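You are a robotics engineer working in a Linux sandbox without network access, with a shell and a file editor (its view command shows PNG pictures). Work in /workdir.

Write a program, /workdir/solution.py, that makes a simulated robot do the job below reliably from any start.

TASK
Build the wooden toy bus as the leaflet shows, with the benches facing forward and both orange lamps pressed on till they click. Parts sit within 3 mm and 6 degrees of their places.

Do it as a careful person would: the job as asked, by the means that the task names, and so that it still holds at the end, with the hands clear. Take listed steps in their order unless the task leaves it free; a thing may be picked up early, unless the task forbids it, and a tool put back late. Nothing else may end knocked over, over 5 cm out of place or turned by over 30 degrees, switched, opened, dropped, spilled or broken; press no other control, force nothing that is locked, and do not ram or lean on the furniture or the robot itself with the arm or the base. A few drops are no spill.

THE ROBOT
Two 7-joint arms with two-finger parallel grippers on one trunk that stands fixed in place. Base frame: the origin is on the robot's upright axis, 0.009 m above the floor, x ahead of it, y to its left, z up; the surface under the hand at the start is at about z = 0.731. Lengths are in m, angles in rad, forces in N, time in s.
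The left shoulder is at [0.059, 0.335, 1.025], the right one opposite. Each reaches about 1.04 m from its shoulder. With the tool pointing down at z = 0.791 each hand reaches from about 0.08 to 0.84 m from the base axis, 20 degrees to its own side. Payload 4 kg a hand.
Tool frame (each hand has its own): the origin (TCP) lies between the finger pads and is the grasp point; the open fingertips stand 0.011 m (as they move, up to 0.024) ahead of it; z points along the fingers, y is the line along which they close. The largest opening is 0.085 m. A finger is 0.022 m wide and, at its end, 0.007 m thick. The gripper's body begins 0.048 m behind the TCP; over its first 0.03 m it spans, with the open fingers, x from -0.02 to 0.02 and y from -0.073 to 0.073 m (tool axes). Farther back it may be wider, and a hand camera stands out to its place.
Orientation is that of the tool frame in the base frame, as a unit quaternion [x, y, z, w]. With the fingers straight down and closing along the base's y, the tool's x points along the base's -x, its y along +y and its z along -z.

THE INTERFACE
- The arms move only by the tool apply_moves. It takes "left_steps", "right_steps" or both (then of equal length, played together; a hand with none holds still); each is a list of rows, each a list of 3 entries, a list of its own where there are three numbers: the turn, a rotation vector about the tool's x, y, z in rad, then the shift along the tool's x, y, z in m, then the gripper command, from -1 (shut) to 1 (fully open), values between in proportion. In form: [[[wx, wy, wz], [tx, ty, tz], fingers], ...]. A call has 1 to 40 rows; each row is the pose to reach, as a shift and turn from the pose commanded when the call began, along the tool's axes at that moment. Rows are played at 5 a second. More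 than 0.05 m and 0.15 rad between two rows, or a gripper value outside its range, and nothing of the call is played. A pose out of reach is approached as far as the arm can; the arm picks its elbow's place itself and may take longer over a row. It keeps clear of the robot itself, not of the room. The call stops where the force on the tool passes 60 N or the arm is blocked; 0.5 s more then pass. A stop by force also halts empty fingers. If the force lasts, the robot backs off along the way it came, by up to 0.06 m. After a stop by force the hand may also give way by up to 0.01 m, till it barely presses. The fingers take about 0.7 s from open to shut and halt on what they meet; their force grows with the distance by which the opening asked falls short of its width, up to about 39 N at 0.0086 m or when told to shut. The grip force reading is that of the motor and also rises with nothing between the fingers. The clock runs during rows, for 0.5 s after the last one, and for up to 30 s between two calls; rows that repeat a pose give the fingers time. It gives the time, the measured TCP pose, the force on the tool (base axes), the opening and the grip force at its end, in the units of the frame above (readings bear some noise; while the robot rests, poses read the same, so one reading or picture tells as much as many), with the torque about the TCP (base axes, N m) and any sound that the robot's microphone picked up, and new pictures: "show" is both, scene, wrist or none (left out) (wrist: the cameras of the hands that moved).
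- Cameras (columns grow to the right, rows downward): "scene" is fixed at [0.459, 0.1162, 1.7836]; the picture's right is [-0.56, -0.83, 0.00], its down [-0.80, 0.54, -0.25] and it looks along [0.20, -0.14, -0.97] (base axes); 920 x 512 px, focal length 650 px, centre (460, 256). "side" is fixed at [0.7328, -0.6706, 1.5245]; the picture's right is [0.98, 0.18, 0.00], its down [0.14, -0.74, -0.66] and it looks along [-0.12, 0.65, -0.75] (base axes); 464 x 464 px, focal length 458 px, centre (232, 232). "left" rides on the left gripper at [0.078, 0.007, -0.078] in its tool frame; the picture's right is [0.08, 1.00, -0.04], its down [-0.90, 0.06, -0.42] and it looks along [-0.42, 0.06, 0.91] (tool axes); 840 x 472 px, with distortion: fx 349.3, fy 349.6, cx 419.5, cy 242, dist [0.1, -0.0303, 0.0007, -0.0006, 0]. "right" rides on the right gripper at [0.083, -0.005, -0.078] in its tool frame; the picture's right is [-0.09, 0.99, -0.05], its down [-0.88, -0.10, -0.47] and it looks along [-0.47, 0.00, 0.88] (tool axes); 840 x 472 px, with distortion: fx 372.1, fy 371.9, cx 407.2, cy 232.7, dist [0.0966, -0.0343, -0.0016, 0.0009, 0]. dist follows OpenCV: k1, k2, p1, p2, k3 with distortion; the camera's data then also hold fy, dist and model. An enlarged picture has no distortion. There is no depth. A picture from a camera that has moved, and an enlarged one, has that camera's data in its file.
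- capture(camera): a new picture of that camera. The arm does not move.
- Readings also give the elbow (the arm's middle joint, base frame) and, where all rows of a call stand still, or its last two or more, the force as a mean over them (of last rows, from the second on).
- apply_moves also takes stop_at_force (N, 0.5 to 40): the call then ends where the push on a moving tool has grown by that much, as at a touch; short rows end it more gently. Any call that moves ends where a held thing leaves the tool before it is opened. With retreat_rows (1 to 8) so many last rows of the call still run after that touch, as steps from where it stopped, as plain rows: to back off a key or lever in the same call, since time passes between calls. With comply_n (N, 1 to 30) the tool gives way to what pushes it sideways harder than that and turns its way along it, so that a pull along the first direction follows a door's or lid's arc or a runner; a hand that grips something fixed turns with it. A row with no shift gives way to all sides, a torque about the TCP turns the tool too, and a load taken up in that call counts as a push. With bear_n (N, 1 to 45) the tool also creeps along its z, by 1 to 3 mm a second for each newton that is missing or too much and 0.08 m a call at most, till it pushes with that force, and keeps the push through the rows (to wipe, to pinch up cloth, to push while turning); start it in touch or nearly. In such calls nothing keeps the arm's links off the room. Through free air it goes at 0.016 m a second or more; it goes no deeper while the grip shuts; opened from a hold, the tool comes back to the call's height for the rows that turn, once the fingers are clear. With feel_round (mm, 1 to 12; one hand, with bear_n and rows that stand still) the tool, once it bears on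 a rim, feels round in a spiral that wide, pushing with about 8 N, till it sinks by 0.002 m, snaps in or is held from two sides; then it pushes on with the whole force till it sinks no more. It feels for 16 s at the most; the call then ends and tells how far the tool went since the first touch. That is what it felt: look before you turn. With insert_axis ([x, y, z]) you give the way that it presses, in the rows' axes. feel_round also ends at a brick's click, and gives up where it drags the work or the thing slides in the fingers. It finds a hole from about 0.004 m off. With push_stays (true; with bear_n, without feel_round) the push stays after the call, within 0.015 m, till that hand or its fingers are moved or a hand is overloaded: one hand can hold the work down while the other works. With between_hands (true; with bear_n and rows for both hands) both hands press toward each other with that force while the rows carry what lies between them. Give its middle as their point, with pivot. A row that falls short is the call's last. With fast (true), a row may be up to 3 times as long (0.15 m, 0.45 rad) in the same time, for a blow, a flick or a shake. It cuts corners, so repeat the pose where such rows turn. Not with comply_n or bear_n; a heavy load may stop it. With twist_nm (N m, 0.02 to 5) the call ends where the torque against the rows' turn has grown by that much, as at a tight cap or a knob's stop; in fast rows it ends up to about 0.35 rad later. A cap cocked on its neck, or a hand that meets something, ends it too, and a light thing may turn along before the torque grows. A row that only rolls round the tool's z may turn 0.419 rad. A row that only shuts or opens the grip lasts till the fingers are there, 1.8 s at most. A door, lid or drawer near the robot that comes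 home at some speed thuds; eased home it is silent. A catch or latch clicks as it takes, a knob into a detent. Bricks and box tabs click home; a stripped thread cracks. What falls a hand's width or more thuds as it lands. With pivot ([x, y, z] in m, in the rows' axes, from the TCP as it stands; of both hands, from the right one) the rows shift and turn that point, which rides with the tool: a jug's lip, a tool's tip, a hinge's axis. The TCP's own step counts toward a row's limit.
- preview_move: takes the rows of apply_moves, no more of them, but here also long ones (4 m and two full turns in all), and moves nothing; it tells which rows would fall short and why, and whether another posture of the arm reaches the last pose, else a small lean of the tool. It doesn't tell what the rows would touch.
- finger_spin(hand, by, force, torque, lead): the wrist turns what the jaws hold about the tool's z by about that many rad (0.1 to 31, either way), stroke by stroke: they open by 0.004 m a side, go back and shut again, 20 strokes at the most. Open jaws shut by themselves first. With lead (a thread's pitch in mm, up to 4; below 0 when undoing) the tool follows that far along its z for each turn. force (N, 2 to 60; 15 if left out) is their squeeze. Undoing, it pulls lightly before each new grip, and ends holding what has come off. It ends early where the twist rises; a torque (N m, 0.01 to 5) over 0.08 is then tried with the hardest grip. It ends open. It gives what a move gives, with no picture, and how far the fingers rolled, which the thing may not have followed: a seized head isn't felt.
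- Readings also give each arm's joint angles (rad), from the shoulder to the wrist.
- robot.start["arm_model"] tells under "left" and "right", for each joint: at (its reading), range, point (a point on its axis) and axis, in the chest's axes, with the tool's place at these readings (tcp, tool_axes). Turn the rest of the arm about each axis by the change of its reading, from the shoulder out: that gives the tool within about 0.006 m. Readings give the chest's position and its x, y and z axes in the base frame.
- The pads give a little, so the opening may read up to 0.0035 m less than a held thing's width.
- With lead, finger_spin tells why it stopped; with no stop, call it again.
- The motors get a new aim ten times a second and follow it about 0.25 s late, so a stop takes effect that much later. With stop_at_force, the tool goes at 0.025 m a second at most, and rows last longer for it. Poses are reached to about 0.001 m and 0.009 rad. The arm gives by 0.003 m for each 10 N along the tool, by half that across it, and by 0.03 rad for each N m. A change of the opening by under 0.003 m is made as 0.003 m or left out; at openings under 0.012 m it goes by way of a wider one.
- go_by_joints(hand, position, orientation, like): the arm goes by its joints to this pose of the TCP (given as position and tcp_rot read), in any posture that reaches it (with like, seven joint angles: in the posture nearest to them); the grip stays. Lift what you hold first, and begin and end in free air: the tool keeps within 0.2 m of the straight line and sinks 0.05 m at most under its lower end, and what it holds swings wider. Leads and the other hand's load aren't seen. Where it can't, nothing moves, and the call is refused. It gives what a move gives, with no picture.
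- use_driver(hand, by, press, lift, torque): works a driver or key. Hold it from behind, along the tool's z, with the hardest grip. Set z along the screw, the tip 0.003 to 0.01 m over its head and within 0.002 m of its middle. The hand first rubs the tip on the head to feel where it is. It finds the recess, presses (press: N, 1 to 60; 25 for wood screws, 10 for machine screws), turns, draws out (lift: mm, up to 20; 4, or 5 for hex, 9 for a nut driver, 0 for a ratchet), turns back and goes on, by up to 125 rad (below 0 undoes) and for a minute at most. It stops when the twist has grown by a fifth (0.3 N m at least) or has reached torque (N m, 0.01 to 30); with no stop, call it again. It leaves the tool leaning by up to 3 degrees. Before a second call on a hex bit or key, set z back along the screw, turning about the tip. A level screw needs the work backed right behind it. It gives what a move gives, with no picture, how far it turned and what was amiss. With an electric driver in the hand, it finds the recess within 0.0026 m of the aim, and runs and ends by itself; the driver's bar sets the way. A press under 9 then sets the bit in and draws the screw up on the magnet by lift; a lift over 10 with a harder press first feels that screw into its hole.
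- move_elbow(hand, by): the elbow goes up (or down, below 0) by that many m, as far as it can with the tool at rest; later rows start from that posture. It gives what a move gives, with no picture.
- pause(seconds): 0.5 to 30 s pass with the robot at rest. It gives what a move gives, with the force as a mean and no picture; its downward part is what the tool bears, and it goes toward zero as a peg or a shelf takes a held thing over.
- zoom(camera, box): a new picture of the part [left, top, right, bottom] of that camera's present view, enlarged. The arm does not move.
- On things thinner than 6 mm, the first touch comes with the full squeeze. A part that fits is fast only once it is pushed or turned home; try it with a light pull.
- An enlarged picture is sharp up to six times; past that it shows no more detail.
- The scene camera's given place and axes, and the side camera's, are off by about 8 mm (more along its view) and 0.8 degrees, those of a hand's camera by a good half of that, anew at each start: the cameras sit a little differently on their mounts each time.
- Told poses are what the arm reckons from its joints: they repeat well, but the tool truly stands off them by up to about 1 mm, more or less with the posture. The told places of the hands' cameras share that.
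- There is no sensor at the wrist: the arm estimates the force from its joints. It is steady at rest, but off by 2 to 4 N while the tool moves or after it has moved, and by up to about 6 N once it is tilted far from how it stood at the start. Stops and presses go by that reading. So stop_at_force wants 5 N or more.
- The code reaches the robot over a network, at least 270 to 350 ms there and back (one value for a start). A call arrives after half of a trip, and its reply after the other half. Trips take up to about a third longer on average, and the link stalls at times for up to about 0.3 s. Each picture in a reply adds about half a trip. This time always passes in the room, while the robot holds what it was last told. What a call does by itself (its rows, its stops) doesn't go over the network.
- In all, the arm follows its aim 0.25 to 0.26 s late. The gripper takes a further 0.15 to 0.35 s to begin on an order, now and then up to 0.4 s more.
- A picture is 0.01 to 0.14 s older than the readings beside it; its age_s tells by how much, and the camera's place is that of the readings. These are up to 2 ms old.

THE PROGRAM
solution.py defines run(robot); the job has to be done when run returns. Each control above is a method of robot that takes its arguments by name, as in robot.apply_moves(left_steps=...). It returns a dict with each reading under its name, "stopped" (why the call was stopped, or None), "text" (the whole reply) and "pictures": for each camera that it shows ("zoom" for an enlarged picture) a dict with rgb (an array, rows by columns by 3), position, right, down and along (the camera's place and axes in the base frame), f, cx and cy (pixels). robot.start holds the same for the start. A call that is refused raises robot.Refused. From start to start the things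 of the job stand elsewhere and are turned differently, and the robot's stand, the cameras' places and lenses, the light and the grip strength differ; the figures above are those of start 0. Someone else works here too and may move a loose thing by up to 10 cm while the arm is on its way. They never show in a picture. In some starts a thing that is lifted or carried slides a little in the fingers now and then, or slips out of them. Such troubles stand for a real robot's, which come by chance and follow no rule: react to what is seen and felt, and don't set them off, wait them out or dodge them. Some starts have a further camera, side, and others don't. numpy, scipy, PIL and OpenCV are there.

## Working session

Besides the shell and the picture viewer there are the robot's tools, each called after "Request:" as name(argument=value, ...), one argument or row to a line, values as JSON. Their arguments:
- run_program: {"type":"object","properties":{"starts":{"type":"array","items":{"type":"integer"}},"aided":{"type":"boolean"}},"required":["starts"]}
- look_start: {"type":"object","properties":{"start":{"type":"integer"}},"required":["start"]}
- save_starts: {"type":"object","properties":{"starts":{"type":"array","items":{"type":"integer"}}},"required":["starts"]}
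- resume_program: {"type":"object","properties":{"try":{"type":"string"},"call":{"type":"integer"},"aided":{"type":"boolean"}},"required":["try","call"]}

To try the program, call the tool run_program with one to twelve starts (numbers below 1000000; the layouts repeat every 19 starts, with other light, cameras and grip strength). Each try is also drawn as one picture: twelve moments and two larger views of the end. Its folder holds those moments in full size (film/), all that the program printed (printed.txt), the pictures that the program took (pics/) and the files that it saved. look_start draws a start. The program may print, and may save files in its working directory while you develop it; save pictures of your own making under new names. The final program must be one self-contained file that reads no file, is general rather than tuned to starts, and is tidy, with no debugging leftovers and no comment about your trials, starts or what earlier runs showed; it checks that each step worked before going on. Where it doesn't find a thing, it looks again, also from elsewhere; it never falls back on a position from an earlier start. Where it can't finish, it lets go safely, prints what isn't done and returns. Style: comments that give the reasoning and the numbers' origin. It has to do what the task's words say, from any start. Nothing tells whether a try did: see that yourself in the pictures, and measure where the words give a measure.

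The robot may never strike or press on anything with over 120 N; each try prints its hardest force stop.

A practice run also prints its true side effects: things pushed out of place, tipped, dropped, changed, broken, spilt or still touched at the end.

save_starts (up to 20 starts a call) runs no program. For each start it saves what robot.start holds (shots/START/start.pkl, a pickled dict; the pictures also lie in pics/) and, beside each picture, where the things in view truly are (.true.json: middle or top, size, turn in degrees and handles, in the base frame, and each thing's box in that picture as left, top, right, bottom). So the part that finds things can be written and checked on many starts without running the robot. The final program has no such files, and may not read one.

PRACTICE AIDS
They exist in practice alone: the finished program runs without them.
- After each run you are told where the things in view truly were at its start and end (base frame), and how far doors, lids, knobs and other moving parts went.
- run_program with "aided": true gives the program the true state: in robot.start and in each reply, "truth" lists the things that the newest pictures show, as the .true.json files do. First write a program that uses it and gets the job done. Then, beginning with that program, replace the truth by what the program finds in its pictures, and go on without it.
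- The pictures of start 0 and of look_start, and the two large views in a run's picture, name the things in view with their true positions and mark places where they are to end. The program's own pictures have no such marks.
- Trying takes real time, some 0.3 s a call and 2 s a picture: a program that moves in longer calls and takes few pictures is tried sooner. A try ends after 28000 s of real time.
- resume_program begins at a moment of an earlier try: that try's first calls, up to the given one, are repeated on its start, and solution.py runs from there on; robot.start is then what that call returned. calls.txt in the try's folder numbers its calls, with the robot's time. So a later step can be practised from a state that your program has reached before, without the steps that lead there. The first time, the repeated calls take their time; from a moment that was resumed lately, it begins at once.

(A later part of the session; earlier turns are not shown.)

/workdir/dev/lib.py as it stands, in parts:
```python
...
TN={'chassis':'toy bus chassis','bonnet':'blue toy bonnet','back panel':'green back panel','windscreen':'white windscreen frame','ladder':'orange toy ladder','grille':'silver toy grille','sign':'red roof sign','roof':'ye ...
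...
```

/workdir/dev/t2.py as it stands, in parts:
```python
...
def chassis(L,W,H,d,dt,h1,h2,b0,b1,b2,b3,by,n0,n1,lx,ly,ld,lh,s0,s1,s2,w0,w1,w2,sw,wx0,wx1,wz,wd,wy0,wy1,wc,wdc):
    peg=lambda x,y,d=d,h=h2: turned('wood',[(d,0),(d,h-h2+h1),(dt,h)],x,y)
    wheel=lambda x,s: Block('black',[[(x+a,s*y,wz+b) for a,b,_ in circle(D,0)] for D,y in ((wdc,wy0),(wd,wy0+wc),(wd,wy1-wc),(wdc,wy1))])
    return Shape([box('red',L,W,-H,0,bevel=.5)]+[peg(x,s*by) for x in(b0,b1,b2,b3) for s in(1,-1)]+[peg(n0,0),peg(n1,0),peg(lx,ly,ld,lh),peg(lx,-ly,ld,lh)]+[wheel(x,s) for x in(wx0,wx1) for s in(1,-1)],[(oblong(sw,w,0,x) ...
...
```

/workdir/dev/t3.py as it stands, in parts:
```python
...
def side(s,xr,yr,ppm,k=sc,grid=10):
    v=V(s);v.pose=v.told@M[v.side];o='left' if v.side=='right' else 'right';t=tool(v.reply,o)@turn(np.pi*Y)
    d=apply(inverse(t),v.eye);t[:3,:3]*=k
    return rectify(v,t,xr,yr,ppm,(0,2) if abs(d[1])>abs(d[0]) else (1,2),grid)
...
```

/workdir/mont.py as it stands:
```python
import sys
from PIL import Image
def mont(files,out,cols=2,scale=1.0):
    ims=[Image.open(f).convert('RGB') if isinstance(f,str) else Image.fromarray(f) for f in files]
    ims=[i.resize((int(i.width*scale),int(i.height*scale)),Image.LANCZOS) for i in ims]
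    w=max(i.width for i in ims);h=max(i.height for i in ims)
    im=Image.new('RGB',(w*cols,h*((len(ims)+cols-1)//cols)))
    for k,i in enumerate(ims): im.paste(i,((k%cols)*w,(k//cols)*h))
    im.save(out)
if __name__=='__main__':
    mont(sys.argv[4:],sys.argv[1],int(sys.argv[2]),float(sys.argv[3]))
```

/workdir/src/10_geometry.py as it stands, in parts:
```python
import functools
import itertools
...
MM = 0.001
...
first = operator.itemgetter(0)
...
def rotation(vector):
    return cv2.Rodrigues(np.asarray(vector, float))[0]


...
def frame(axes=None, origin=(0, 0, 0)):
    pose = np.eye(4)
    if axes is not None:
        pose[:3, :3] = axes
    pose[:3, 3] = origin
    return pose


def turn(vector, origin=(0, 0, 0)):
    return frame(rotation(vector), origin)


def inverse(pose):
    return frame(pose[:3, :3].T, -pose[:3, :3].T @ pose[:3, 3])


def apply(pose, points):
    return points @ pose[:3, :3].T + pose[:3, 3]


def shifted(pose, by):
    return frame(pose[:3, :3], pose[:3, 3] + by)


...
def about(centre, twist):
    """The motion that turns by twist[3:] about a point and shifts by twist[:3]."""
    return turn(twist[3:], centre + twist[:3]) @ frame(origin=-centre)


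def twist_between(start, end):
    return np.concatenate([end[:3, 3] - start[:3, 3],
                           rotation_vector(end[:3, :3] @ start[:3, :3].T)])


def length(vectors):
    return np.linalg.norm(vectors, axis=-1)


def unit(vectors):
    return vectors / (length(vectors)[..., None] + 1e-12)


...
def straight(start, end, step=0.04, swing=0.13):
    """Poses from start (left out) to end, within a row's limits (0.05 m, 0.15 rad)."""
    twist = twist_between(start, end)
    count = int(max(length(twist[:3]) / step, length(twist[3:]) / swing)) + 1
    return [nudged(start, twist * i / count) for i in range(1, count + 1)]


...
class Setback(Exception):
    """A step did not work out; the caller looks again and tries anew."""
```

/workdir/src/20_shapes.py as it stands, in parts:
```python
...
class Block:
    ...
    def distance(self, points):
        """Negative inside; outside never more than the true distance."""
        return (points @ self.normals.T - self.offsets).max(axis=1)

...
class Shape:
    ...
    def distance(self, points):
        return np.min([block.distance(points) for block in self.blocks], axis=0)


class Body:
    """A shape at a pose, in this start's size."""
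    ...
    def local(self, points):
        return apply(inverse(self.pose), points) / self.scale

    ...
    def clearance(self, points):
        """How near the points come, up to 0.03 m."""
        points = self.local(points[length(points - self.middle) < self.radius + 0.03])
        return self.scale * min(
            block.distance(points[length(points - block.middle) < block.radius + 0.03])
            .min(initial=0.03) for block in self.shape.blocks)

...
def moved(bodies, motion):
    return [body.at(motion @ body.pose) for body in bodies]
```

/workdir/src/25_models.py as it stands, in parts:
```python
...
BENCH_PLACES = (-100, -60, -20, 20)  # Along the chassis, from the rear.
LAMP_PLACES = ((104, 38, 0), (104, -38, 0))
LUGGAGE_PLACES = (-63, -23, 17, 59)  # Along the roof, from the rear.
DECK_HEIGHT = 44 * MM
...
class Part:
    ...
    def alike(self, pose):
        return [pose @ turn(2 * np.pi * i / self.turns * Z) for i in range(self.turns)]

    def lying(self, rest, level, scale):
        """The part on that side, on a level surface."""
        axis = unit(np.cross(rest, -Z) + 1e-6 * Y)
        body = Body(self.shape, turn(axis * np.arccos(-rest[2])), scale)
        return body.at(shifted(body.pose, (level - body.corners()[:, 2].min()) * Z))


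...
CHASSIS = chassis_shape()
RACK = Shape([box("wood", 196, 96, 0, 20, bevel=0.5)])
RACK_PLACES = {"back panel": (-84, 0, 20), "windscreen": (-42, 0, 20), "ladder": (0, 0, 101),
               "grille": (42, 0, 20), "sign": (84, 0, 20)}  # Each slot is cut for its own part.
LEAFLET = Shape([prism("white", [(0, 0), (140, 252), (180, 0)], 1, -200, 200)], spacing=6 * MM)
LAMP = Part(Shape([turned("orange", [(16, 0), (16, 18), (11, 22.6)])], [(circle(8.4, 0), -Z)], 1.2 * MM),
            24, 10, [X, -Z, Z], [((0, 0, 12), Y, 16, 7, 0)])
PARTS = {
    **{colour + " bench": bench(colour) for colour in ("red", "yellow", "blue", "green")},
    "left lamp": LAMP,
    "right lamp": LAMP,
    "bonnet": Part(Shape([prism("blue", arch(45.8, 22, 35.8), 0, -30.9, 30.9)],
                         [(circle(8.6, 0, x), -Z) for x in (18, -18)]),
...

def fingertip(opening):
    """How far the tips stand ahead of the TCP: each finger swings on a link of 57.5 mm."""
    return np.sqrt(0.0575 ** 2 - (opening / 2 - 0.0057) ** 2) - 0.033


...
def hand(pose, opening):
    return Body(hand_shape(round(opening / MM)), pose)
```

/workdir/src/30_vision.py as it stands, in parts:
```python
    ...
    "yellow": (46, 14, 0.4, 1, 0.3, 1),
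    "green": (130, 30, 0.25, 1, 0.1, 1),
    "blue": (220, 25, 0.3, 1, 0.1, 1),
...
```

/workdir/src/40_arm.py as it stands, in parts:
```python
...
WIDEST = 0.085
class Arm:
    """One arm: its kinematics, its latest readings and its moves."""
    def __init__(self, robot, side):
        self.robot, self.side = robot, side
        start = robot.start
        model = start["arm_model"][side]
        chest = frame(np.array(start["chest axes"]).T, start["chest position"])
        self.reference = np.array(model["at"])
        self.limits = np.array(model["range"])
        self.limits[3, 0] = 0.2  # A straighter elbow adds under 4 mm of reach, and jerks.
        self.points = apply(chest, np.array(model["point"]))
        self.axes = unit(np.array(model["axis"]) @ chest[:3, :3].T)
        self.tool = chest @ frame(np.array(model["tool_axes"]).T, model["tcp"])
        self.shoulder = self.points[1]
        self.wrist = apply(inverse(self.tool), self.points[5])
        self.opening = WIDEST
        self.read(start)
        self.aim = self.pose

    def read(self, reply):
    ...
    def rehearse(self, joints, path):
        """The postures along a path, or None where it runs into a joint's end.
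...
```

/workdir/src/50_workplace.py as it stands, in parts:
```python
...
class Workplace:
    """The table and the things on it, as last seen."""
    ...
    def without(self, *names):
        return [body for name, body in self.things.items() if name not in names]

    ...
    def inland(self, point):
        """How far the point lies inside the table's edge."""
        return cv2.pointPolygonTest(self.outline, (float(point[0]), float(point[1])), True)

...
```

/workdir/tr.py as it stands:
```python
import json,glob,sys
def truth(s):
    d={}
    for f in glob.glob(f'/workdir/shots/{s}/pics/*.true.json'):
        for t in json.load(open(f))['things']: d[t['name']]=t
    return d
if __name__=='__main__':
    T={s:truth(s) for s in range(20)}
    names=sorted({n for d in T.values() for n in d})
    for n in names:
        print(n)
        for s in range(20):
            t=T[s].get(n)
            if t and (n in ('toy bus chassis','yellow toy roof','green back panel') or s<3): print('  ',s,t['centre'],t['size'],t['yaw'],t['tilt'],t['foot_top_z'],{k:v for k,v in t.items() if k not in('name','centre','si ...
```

```bash
cd /workdir && cat > src/60_planning.py <<'E'
# ---------------------------------------------------------------------------
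# Planning: which hand takes a part in which grip, and on which way.
# ---------------------------------------------------------------------------

Grip = collections.namedtuple("Grip", "cost pose width")  # pose: the tool in the part's frame.
# A route runs from the carrying height down to the grip; joints is the posture at its top.
Route = collections.namedtuple("Route", "cost body path joints opening")
Plan = collections.namedtuple("Plan", "cost arm grip pick put final")
FAR, NEAR, HOVER = -6, -3, -2  # Places on a route's path from which the camera looks.
STEEPEST = 1.1  # Leaning further than this, the hand's body comes too near the table.


@functools.cache
def grips(part, scale):
    """Each hold from all sides in steps of 15 degrees, with the camera on either side."""
    cloud, found = scale * part.shape.cloud, []
    for (point, axis, width, bite, cost), step, roll in itertools.product(part.holds, range(24), (1, -1)):
        width, ahead = width * MM * scale, rotation(axis * step * np.pi / 12) @ -(X if axis[2] else Z)
        axes = np.column_stack([np.cross(roll * axis, ahead), roll * axis, ahead])
        # What lies low on the table can only be had with the pads' ends or corners.
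        for aside, depth, extra in ((0, bite, 0), (0, bite / 2, 0.5), (5, 4.5, 0.7), (-5, 4.5, 0.7),
                                    (7.5, 2, 1.5), (-7.5, 2, 1.5)):
            if width < WIDEST - 2.5 * MM:
                pose = frame(axes, np.array(point) * MM * scale
                             - axes @ (aside * MM, 0, fingertip(width) - depth * MM))
                if hand(pose, width + 3 * MM).clearance(cloud) > 0.5 * MM:
                    found.append(Grip(cost + extra, pose, width))
    return found


def lean(pose):
    return np.arccos(np.clip(-pose[2, 2], -1, 1))


class Obstacles:
    def __init__(self, place, *left_out):
        bodies = place.without(*left_out)
        points = np.vstack([body.cloud() for body in bodies])
        self.points = points[np.argsort(points[:, 2])]
        self.heights = self.points[:, 2].copy()
        self.table = place.table
        self.top = max(body.corners()[:, 2].max() for body in bodies if body.shape is not LEAFLET)

    def gaps(self, body):
        """How near each block of the body comes to any thing, up to 15 mm."""
        gaps = []
        for block in body.shape.blocks:
            corners = body.world(block.corners)
            low, high = corners.min(axis=0) - 0.015, corners.max(axis=0) + 0.015
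            near = self.points[slice(*np.searchsorted(self.heights, (low[2], high[2])))]
            for axis in (1, 0):
                near = near[(near[:, axis] > low[axis]) & (near[:, axis] < high[axis])]
            gaps.append(block.distance(body.local(near)).min(initial=0.015))
        return np.array(gaps)

    def room(self, pose, opening):
        """What the hand has to spare, beyond 1 mm at the fingers and 4 mm elsewhere."""
        body = hand(pose, opening)
        margins = np.array([MM if block.middle[2] > -0.02 else 4 * MM for block in body.shape.blocks])
        lowest = np.array([body.world(block.corners)[:, 2].min() for block in body.shape.blocks])
        if (lowest - margins).min() < self.table:
            return -1.0
        return (self.gaps(body) - margins).min()


def way_up(arm, low, lift, height):
    """Straight up by lift, then back along the tool, which keeps the place in the camera's view."""
    path = [low, shifted(low, lift * Z)]
    stretch = max(0.7, arm.stretch(path[1]))
    while len(path) < -FAR or path[-1][2, 3] < height:
        pose = shifted(path[-1], 0.03 * (-low[:3, 2] if len(path) < -FAR else Z))
        inward = unit((arm.shoulder - apply(pose, arm.wrist)) * (1, 1, 0))
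        path.append(shifted(pose, 1.2 * max(0.0, arm.stretch(pose) - stretch) * inward))
    return path


def route(arm, grip, body, obstacles, lift, spare):
    """The route to the body in that grip with the fingers wider by spare, or None."""
    low = body.pose @ grip.pose
    if obstacles.room(low, grip.width) < 0:
        return None
    for opening in np.minimum(WIDEST, grip.width + np.array([spare, 0.008, 0.005]).clip(0, spare)):
        room = obstacles.room(low, opening)
        if room > 3 * MM:
            break
    postures = arm.postures(low) if room > 0 else []
    height = obstacles.top + 0.03 + low[2, 3] - body.corners()[:, 2].min()
    for extra in (0, 0.03, 0.08) if postures else ():
        path = way_up(arm, low, lift + extra, height)
        # The wrist keeps away from the robot's chest, which ends at x = 0.15.
        if all(apply(pose, arm.wrist)[0] > 0.25 and obstacles.room(pose, opening) > 0
               and obstacles.gaps(body.at(pose @ inverse(grip.pose))).min() > 2 * MM
               for pose in path[1:]):
            for joints in postures[:3]:
                passed = arm.rehearse(joints, straight(low, path[1]) + path[2:])
                if passed:
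                    cost = (awkwardness(arm, low) + 4 * extra + 60 * max(0, 5 * MM - room)
                            + 25 * (grip.width + spare - opening)
                            + max(0, 0.45 - min(map(arm.slack, passed))))
                    return Route(cost, body, path[::-1], passed[-1], opening)
    return None


def awkwardness(arm, pose):
    """An upright tool, level fingers, a bent arm and little turning are surest."""
    if lean(pose) > STEEPEST or arm.stretch(pose) > 0.727:
        return np.inf
    return (0.8 * lean(pose) + 2 * abs(pose[2, 1]) + 4 * max(0, arm.stretch(pose) - 0.66)
            + 0.05 * length(twist_between(arm.pose, pose)[3:]))


def cheapest(options, evaluate):
    """The cheapest result; each option comes with a bound under which its cost cannot be."""
    best = None
    for bound, option in sorted(options, key=first):
        if bound >= (best.cost - 0.02 if best else np.inf):
            break
        result = evaluate(option)
        if result and (not best or result.cost < best.cost):
            best = result
    return best


class Station:
    """A place at which a part is taken or left, in any of its like positions."""

    def __init__(self, part, body, obstacles, lift, spare):
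        self.bodies = [body.at(pose) for pose in part.alike(body.pose)]
        self.terms = obstacles, lift, spare

    def options(self, arm, grip):
        return [(awkwardness(arm, body.pose @ grip.pose), body) for body in self.bodies]

    def bound(self, arm, grip):
        return min(map(first, self.options(arm, grip)))

    def route(self, arm, grip):
        return cheapest(self.options(arm, grip), lambda body: route(arm, grip, body, *self.terms))


def taking(part, body, obstacles):
    """Lifting by 20 mm clears pegs and slots; 8 mm a side leave room for errors."""
    hanging = body.corners()[:, 2].min() > obstacles.table + 0.03
    return Station(part, body, obstacles, max(0.02, hanging * part.depth + 0.007), 0.016)


def leaving(part, body, obstacles, depth):
    return Station(part, body, obstacles, depth + 0.008, 0.008)


def free_spots(place, part, obstacles, goal):
    """Places on the table with room for the part and the hand, those nearest the goal first."""
    grid = np.array(list(itertools.product(np.arange(0.3, 0.9, 0.02), np.arange(-0.7, 0.7, 0.02))))
    room = cKDTree(obstacles.points[:, :2]).query(grid)[0] - part.shape.radius
    spots = []
    for i in np.argsort(length(grid - goal[:2]) - 3 * np.minimum(room, 0.05)):
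        if (room[i] > 0.015 and place.inland(grid[i]) > 0.04 + part.shape.radius
                and all(length(grid[i] - spot) > 0.06 for spot in spots)):
            spots.append(grid[i])
    return spots


def plan_move(place, arms, name, seat):
    """Take the part to its seat; failing that, to where it can be gripped anew."""
    part, obstacles = PARTS[name], Obstacles(place, name)
    source = taking(part, place.things[name], obstacles)
    target = leaving(part, seat, obstacles, part.depth)
    choices = list(itertools.product(arms, grips(part, place.scale)))

    def connect(start, end, choices):
        def evaluate(choice):
            put = end.route(*choice)
            pick = put and start.route(*choice)
            return pick and Plan(price(*choice) + pick.cost + put.cost, *choice, pick, put, end is target)

        def price(arm, grip):
            return grip.cost + 0.15 * arm.parked

        return cheapest([(price(*choice) + start.bound(*choice) + end.bound(*choice), choice)
                         for choice in choices], evaluate)

    plan = connect(source, target, choices)
    if plan:
        return plan
    takers = [choice for choice in choices if source.route(*choice)]
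    givers = [choice for choice in choices if target.route(*choice)]
    if not takers or not givers:
        raise Setback(f"no grip can {'seat' if takers else 'take'} the {name}")
    middle = np.mean([takers[0][0].shoulder, givers[0][0].shoulder], axis=0) + 0.42 * X
    relays = []
    for spot in free_spots(place, part, obstacles, middle)[:12]:
        for rest, angle in itertools.product(part.rests, np.arange(8) * np.pi / 4):
            body = part.lying(rest, place.table, place.scale)
            body, = moved([body], about(body.middle, np.array([*(spot - body.middle[:2]), 0, 0, 0, angle])))
            there = connect(source, leaving(part, body, obstacles, 0), takers)
            onward = there and connect(taking(part, body, obstacles), target, givers)
            if onward:
                relays.append((there.cost + onward.cost, there))
        if relays:
            return min(relays, key=first)[1]
    raise Setback(f"there is no way to bring the {name} to its seat")


E
sed -i 's/^import functools/import collections\nimport functools/' src/10_geometry.py
sed -i 's/^        self.opening = WIDEST$/&\n        self.parked = False/' src/40_arm.py
sed -i 's/"green": (130, 30, 0.25,/"green": (130, 30, 0.22,/' src/30_vision.py
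python3 - <<'E'
p='/workdir/src/25_models.py';s=open(p).read()
s=s.replace('''def fingertip(''','''# The leaflet's steps 2 to 8 in their order, each part with its seat on the chassis.
ROOF_X, ROOF_TOP = -41, 88
SEATS = {
    **{colour + " bench": (x, 0, 0) for colour, x in zip(("green", "red", "blue", "yellow"), BENCH_PLACES)},
    "left lamp": LAMP_PLACES[0], "right lamp": LAMP_PLACES[1],
    "bonnet": (90, 0, 0), "grille": (130, 0, 0),
    "back panel": (-132, 0, 0), "windscreen": (50, 0, 0),
    "roof": (ROOF_X, 0, 80),
    **{name: (ROOF_X + x, 0, ROOF_TOP) for name, x in zip(("drum", "trunk", "bale", "churn"), LUGGAGE_PLACES)},
    "ladder": (ROOF_X - 110, 0, ROOF_TOP), "sign": (ROOF_X + 109, 0, ROOF_TOP),
}


def fingertip(''').replace("}\n\n\n# The leaflet","}\n\n# The leaflet")
open(p,'w').write(s)
E
cat > dev/pl.py <<'E'
from lib import *
import time,types
def world(s,rng=None):
    T=truth(s);w=Workplace();k=w.scale=T['toy bus chassis']['size'][0]/.286;z=w.table=T['yellow toy roof']['foot_top_z'][0]
    def body(sh,t,zz,dy=0):
        b=Body(sh,turn(np.radians(t['yaw']+dy)*Z,[0,0,zz]),k);return b.at(shifted(b.pose,(t['centre']-b.middle)*[1,1,0]))
    c=w.things['chassis']=body(CHASSIS,T[TN['chassis']],z+k*DECK_HEIGHT)
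    t=T[TN['ladder']];r=w.things['rack']=body(RACK,t,z,90)
    for n,p in RACK_PLACES.items(): w.things[n]=Body(PARTS[n].shape,frame(r.pose[:3,:3],r.world(np.array(p)*MM)),k)
    for n in PARTS:
        if n not in w.things and TN.get(n) in T:
            t=T[TN[n]];e=np.ptp(PARTS[n].shape.corners,axis=0);w.things[n]=body(PARTS[n].shape,t,z,(90 if (t['size'][0]>t['size'][1])!=(e[0]>e[1]) else 0)+(rng.uniform(0,360) if rng and n!='roof' else 0))
    x=min(b.middle[0] for b in w.things.values())-.05;w.outline=np.float32([[x,-.8],[1.1,-.8],[1.1,.8],[x,.8]])[:,None]
    g=np.random.default_rng(s)
    for n in('left lamp','right lamp'):
        while 1:
            b=LAMP.lying(X,z,k);b=b.at(turn(g.uniform(0,6.3)*Z,[g.uniform(x+.05,.85),g.uniform(-.55,0),0])@b.pose)
            if Obstacles(w).gaps(b).min()>.014: break
        w.things[n]=b
    rob=types.SimpleNamespace(start=pickle.load(open(f'shots/{s}/start.pkl','rb')))
    return w,[Arm(rob,'left'),Arm(rob,'right')]
if __name__=='__main__':
  for s in map(int,sys.argv[1:]):
    w,arms=world(s);c=w.things['chassis'];out=[];t0=time.time()
    for n,p in SEATS.items():
        seat=Body(PARTS[n].shape,frame(c.pose[:3,:3],c.world(np.array(p)*MM)),w.scale);t1=time.time()
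        if n in w.things:
            try:
                P=plan_move(w,arms,n,seat);o=f"{P.arm.side[0]}{P.cost:.1f} w{P.grip.width*1e3:.0f} {np.degrees(lean(P.pick.path[-1])):.0f}/{np.degrees(lean(P.put.path[-1])):.0f}"+('' if P.final else ' RELAY')
                if P.cost>.9 or not P.final or time.time()-t1>5: out.append(f'{n}: {o} {time.time()-t1:.0f}s')
            except Setback as e: out.append('FAIL '+str(e))
        w.things[n]=seat
    print(s,round(time.time()-t0),' | '.join(out),flush=True)
E
timeout 550 python3 dev/pl.py 0 1 2 3 4 > /tmp/a 2>&1 & timeout 550 python3 dev/pl.py 5 6 7 8 9; wait; cat /tmp/a
```

```text
5 147 left lamp: r1.7 w15 15/15 RELAY 62s | right lamp: l1.1 w15 15/15 RELAY 65s | grille: l1.5 w43 0/0 1s | trunk: r1.1 w45 0/0 2s | sign: l1.5 w76 15/15 2s
6 99 green bench: r1.4 w8 45/45 2s | left lamp: l3.0 w15 60/30 9s | right lamp: l2.1 w15 60/30 RELAY 72s | grille: r1.5 w43 15/15 1s | windscreen: l1.5 w7 15/15 2s | sign: r1.0 w7 0/0 1s
7 76 yellow bench: l1.6 w9 0/0 2s | left lamp: r2.3 w16 30/60 5s | right lamp: r1.6 w16 15/15 RELAY 52s | grille: r1.9 w46 30/30 1s | windscreen: l1.4 w8 0/0 1s | churn: r0.9 w30 30/30 3s | sign: l1.8 w80 15/15 2s
8 80 left lamp: r2.6 w16 30/60 4s | right lamp: r2.5 w16 15/0 RELAY 61s | grille: l1.1 w46 0/0 1s
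9 102 left lamp: r2.3 w15 30/60 4s | right lamp: r1.5 w15 30/30 RELAY 83s | grille: l0.9 w44 0/0 1s | trunk: l1.0 w45 15/15 1s
0 29 left lamp: r2.3 w15 30/60 4s | right lamp: r2.2 w15 30/60 3s | bonnet: l2.8 w43 45/45 1s | grille: l1.5 w44 0/0 1s | windscreen: l1.0 w8 0/0 1s | roof: l1.5 w47 15/15 RELAY 6s | ladder: l1.1 w47 0/0 1s | sign: l1.3 w8 0/0 1s
1 93 blue bench: l1.8 w9 45/45 RELAY 12s | left lamp: r2.2 w15 30/60 4s | right lamp: r2.3 w15 15/15 RELAY 50s | grille: r1.9 w44 30/30 1s | windscreen: l1.6 w8 15/15 1s | trunk: l0.9 w21 15/15 RELAY 9s | ladder: l1.0 w48 0/0 2s | sign: l2.4 w76 30/30 3s
2 80 red bench: r0.7 w9 15/15 RELAY 8s | blue bench: l1.0 w9 15/15 1s | left lamp: r2.3 w16 30/60 4s | right lamp: r1.5 w16 15/15 RELAY 54s | grille: l2.3 w45 15/15 1s
3 136 left lamp: r1.6 w15 15/15 RELAY 59s | right lamp: l0.6 w15 0/0 RELAY 58s | grille: r1.2 w42 0/0 1s | windscreen: l1.4 w7 15/15 1s | sign: l1.6 w74 15/15 2s
4 151 left lamp: r0.7 w16 0/0 RELAY 52s | right lamp: r2.6 w16 21/15 RELAY 69s | grille: r1.6 w46 15/15 1s | windscreen: l1.5 w8 15/15 1s | roof: r0.9 w50 15/15 2s | trunk: l0.5 w22 15/15 RELAY 12s | sign: l2.8 w80 30/30 4s
```

```bash
cd /workdir && python3 - <<'E'
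p='/workdir/src/60_planning.py';s=open(p).read()
a=s.index('def route(arm')
s=s[:a]+'''def cheapest(bounds, evaluate, near_enough=0.1):
    """The cheapest result over an array's indices; none can cost less than its bound."""
    best = None
    for index in zip(*np.unravel_index(np.argsort(bounds, axis=None), bounds.shape)):
        if bounds[index] >= (best.cost - near_enough if best else np.inf):
            break
        result = evaluate(*index)
        if result and (not best or result.cost < best.cost):
            best = result
    return best


class Station:
    """A place at which a part is taken or left, and the routes to it by arm and grip.

    The part goes straight up or down by lift, and the fingers open wider than it by spare.
    """

    def __init__(self, part, body, arms, choices, obstacles, lift, spare):
        self.arms, self.grips, self.obstacles = arms, choices, obstacles
        self.lift, self.spare, self.routes = lift, spare, {}
        self.bodies = [body.at(pose) for pose in part.alike(body.pose)]
        poses = np.array([body.pose for body in self.bodies])
        tools = poses @ np.array([grip.pose for grip in choices])[:, None]
        lowest = np.array([(apply(grip.pose, hand(np.eye(4), grip.width).shape.corners)
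                            @ poses[:, 2, :3].T).min(axis=0) for grip in choices]) + poses[:, 2, 3]
        lean, slant = np.arccos(-tools[..., 2, 2].clip(-1, 1)), np.abs(tools[..., 2, 1])
        possible = (lean < STEEPEST) & (lowest > obstacles.table + MM) & (
            slant < np.minimum(0.6, slant.min(axis=1, keepdims=True) + 0.1))
        # An upright tool, level fingers, a bent arm and little turning are surest.
        self.costs = np.zeros((len(arms), *lean.shape))
        for costs, arm in zip(self.costs, arms):
            stretch = length(tools[..., :3, :3] @ arm.wrist + tools[..., :3, 3] - arm.shoulder)
            turning = length((tools - arm.pose)[..., :3, 0])
            costs[:] = np.where(possible & (stretch < 0.727), 0.8 * lean + 2 * slant
                                + 4 * np.maximum(0, stretch - 0.66) + 0.08 * turning, np.inf)
        self.bounds = self.costs.min(axis=2)

    def route(self, a, g):
        if (a, g) not in self.routes:
            best = cheapest(self.costs[a, g], lambda i: self.trace(
                self.arms[a], self.grips[g], self.bodies[i], self.costs[a, g, i]))
            self.routes[a, g], self.bounds[a, g] = best, best.cost if best else np.inf
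        return self.routes[a, g]

    def trace(self, arm, grip, body, cost):
        """The route on which hand and part stay clear and the joints in range, or None."""
        obstacles, low = self.obstacles, body.pose @ grip.pose
        if obstacles.room(low, grip.width) < 0:
            return None
        for spare in sorted({self.spare, 0.008, 0.005}, reverse=True):
            opening = min(WIDEST, grip.width + spare)
            room = obstacles.room(low, opening)
            if room > 3 * MM:
                break
        postures = arm.postures(low) if room > 0 else []
        cost += 60 * max(0, 5 * MM - room) + 25 * (grip.width + self.spare - opening)
        height = obstacles.top + 0.03 + low[2, 3] - body.corners()[:, 2].min()
        for extra in (0, 0.03, 0.08) if postures else ():
            path = way_up(arm, low, self.lift + extra, height)
            rows = straight(low, path[1]) + path[2:]
            passed = next(filter(None, (arm.rehearse(joints, rows) for joints in postures[:3])), None)
            # The wrist keeps away from the robot's chest, which ends at x = 0.15.
            if passed and all(apply(pose, arm.wrist)[0] > 0.25 and obstacles.room(pose, opening) > 0
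                              and obstacles.gaps(body.at(pose @ inverse(grip.pose))).min() > 2 * MM
                              for pose in path[1:]):
                cost += 4 * extra + max(0, 0.45 - min(map(arm.slack, passed)))
                return Route(cost, body, path[::-1], passed[-1], opening)
        return None


def connect(start, end, final):
    """The best plan from one station to the other, or None."""
    prices = np.add.outer([0.15 * arm.parked for arm in start.arms], [grip.cost for grip in start.grips])

    def evaluate(a, g):
        put = end.route(a, g)
        pick = put and start.route(a, g)
        return pick and Plan(prices[a, g] + pick.cost + put.cost, start.arms[a], start.grips[g],
                             pick, put, final)

    return cheapest(prices + start.bounds + end.bounds, evaluate)


def free_spots(place, part, obstacles, goal):
    """Places on the table with room for the part and the hand, those nearest the goal first."""
    grid = np.array(list(itertools.product(np.arange(0.3, 0.9, 0.02), np.arange(-0.7, 0.7, 0.02))))
    room = cKDTree(obstacles.points[::3, :2]).query(grid)[0] - part.shape.radius
    spots = []
    for i in np.argsort(length(grid - goal[:2]) - 3 * np.minimum(room, 0.05)):
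        if (room[i] > 0.012 and place.inland(grid[i]) > 0.05 + part.shape.radius / 2
                and all(length(grid[i] - spot) > 0.06 for spot in spots)):
            spots.append(grid[i])
            yield grid[i]


def plan_move(place, arms, name, seat):
    """Take the part to its seat; failing that, to where it can be gripped anew."""
    part, body, obstacles = PARTS[name], place.things[name], Obstacles(place, name)

    def station(body, lift, spare):
        return Station(part, body, arms, grips(part, place.scale), obstacles, lift, spare)

    # A lift of 20 mm frees a part from the rack; 8 mm a side leave the fingers room for errors.
    source = station(body, max(0.02, part.depth + 0.008 - length(body.middle - seat.middle)), 0.016)
    target = station(seat, part.depth + 0.008, 0.008)
    plan = connect(source, target, True)
    if plan:
        return plan
    shoulders = []
    for end, verb in ((source, "take"), (target, "seat")):
        if not [index for index in np.argwhere(np.isfinite(end.bounds)) if end.route(*index)]:
            raise Setback(f"no grip can {verb} the {name}")
        shoulders.append(arms[end.bounds.min(axis=1).argmin()].shoulder)

    def relay(stop):
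        there = connect(source, stop, False)
        onward = there and connect(stop, target, True)
        return onward and there._replace(cost=there.cost + onward.cost)

    goal = np.mean(shoulders, axis=0) + 0.42 * X
    for spot in itertools.islice(free_spots(place, part, obstacles, goal), 15):
        bodies = [part.lying(rest, place.table, place.scale) for rest in part.rests]
        stops = [station(*moved([body], about(body.middle, np.array([*(spot - body.middle[:2]), 0, 0, 0, angle]))),
                         0.02, 0.016) for body in bodies for angle in np.arange(8) * np.pi / 4]
        plan = cheapest(np.array([(source.bounds + stop.bounds).min() + (stop.bounds + target.bounds).min()
                                  for stop in stops]), lambda i: relay(stops[i]), 0.4)
        if plan:
            return plan
    raise Setback(f"there is no way to bring the {name} to its seat")


'''
s=s.replace('''def lean(pose):
    return np.arccos(np.clip(-pose[2, 2], -1, 1))


''','')
open(p,'w').write(s)
E
echo "def lean(pose): return np.arccos(np.clip(-pose[2, 2], -1, 1))" >> dev/lib.py
timeout 550 python3 dev/pl.py 0 1 2 3 4 5 6 7 8 > /tmp/a 2>&1 & timeout 550 python3 dev/pl.py 9 10 11 12 13 14 15 16 17 18; wait; cat /tmp/a
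```

```text
9 31 left lamp: r2.3 w15 30/60 1s | right lamp: r3.8 w15 30/30 RELAY 15s | grille: l1.0 w44 0/0 1s | trunk: l1.0 w45 15/15 1s
10 26 left lamp: r3.2 w15 0/0 RELAY 11s | right lamp: r2.6 w15 60/30 1s | grille: l1.2 w43 0/0 0s
11 26 left lamp: r3.1 w15 0/0 RELAY 10s | right lamp: r2.6 w15 60/30 0s | bonnet: l1.2 w42 15/15 1s | grille: l1.3 w42 0/0 1s | roof: l1.3 w46 15/15 2s | trunk: l0.9 w44 0/0 1s
12 15 FAIL no grip can take the red bench | FAIL no grip can take the left lamp | right lamp: r2.8 w15 30/60 1s | grille: r1.4 w45 15/15 1s | windscreen: l1.6 w8 15/15 1s | ladder: l1.0 w48 0/0 1s
13 14 yellow bench: l1.1 w9 0/0 2s | FAIL no grip can take the left lamp | right lamp: r2.6 w16 30/60 1s | grille: l1.1 w45 0/0 0s
14 33 left lamp: r2.3 w15 30/60 1s | right lamp: r3.0 w15 0/0 RELAY 11s | grille: l1.0 w44 0/0 0s | trunk: l1.0 w21 15/15 RELAY 8s | sign: l1.3 w8 15/15 1s
15 31 left lamp: r2.9 w16 30/60 1s | right lamp: r3.0 w16 0/0 RELAY 14s | FAIL there is no way to bring the grille to its seat | windscreen: l1.1 w8 0/0 1s | bale: r1.0 w42 15/15 0s | sign: l1.2 w8 15/15 0s
16 29 left lamp: r3.2 w15 0/0 RELAY 14s | right lamp: r2.5 w15 60/30 1s | grille: r1.6 w43 15/15 0s | roof: l1.4 w47 15/15 2s | sign: l1.0 w7 0/0 1s
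17 29 green bench: l3.0 w81 15/15 2s | left lamp: r3.1 w15 0/0 RELAY 12s | right lamp: r2.6 w15 60/30 1s | grille: l1.2 w43 0/0 0s | trunk: r1.0 w45 0/0 1s | sign: l1.4 w8 15/15 1s
18 27 left lamp: r2.5 w15 60/30 1s | right lamp: r4.4 w15 15/15 RELAY 11s | grille: l1.7 w43 0/0 1s | windscreen: l1.2 w7 0/0 1s | ladder: l1.3 w46 0/0 1s | sign: l1.0 w7 0/0 1s
0 21 left lamp: r2.3 w15 30/60 1s | right lamp: r2.3 w15 30/60 1s | bonnet: l2.9 w43 45/45 1s | grille: l1.5 w44 0/0 1s | windscreen: l1.0 w8 0/0 1s | roof: l1.8 w47 15/15 RELAY 5s | ladder: l1.2 w47 0/0 1s | sign: l1.3 w8 0/0 1s
1 38 blue bench: l1.9 w9 45/45 RELAY 9s | left lamp: r2.2 w15 30/60 1s | right lamp: r3.2 w15 0/0 RELAY 10s | grille: r2.0 w44 30/30 1s | windscreen: l1.6 w8 15/15 1s | trunk: l1.5 w21 15/15 RELAY 4s | ladder: l1.1 w48 0/0 1s | sign: l2.5 w76 30/30 2s
2 29 red bench: r0.9 w9 15/15 RELAY 6s | blue bench: l1.0 w9 15/15 2s | left lamp: r2.3 w16 30/60 1s | right lamp: r3.9 w16 15/15 RELAY 10s | grille: l2.4 w45 15/15 1s
3 40 left lamp: r3.4 w15 0/0 RELAY 11s | right lamp: r4.4 w15 0/0 RELAY 13s | grille: r1.3 w42 0/0 1s | windscreen: l1.4 w7 15/15 1s | sign: l1.7 w74 15/15 2s
4 37 left lamp: r2.9 w16 0/0 RELAY 9s | FAIL no grip can take the right lamp | bonnet: l0.9 w46 15/15 0s | grille: r1.7 w46 15/15 1s | windscreen: l1.6 w8 15/15 1s | roof: r0.9 w50 15/15 2s | trunk: l2.6 w22 30/30 RELAY 12s | sign: l2.9 w80 30/30 3s
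5 43 yellow bench: l0.9 w8 15/15 2s | left lamp: r3.6 w15 0/0 RELAY 13s | right lamp: r3.3 w15 0/0 RELAY 13s | grille: l1.6 w43 0/0 1s | trunk: r1.2 w45 0/0 1s | sign: l1.6 w76 15/15 2s
6 30 green bench: r1.4 w8 45/45 2s | left lamp: l3.0 w15 60/30 1s | right lamp: l2.3 w15 60/30 RELAY 13s | grille: r1.6 w43 15/15 1s | windscreen: l1.6 w7 15/15 1s | ladder: l1.0 w47 0/0 1s | sign: r1.0 w7 0/0 1s
7 29 yellow bench: l1.6 w9 0/0 1s | left lamp: r2.4 w16 30/60 1s | right lamp: r4.1 w16 15/15 RELAY 11s | grille: r1.9 w46 30/30 1s | windscreen: l1.4 w8 0/0 1s | churn: r1.1 w30 30/30 4s | sign: l1.9 w80 15/15 1s
8 25 left lamp: r2.6 w16 30/60 1s | right lamp: r4.3 w16 30/30 RELAY 12s | grille: l1.2 w46 0/0 0s
```

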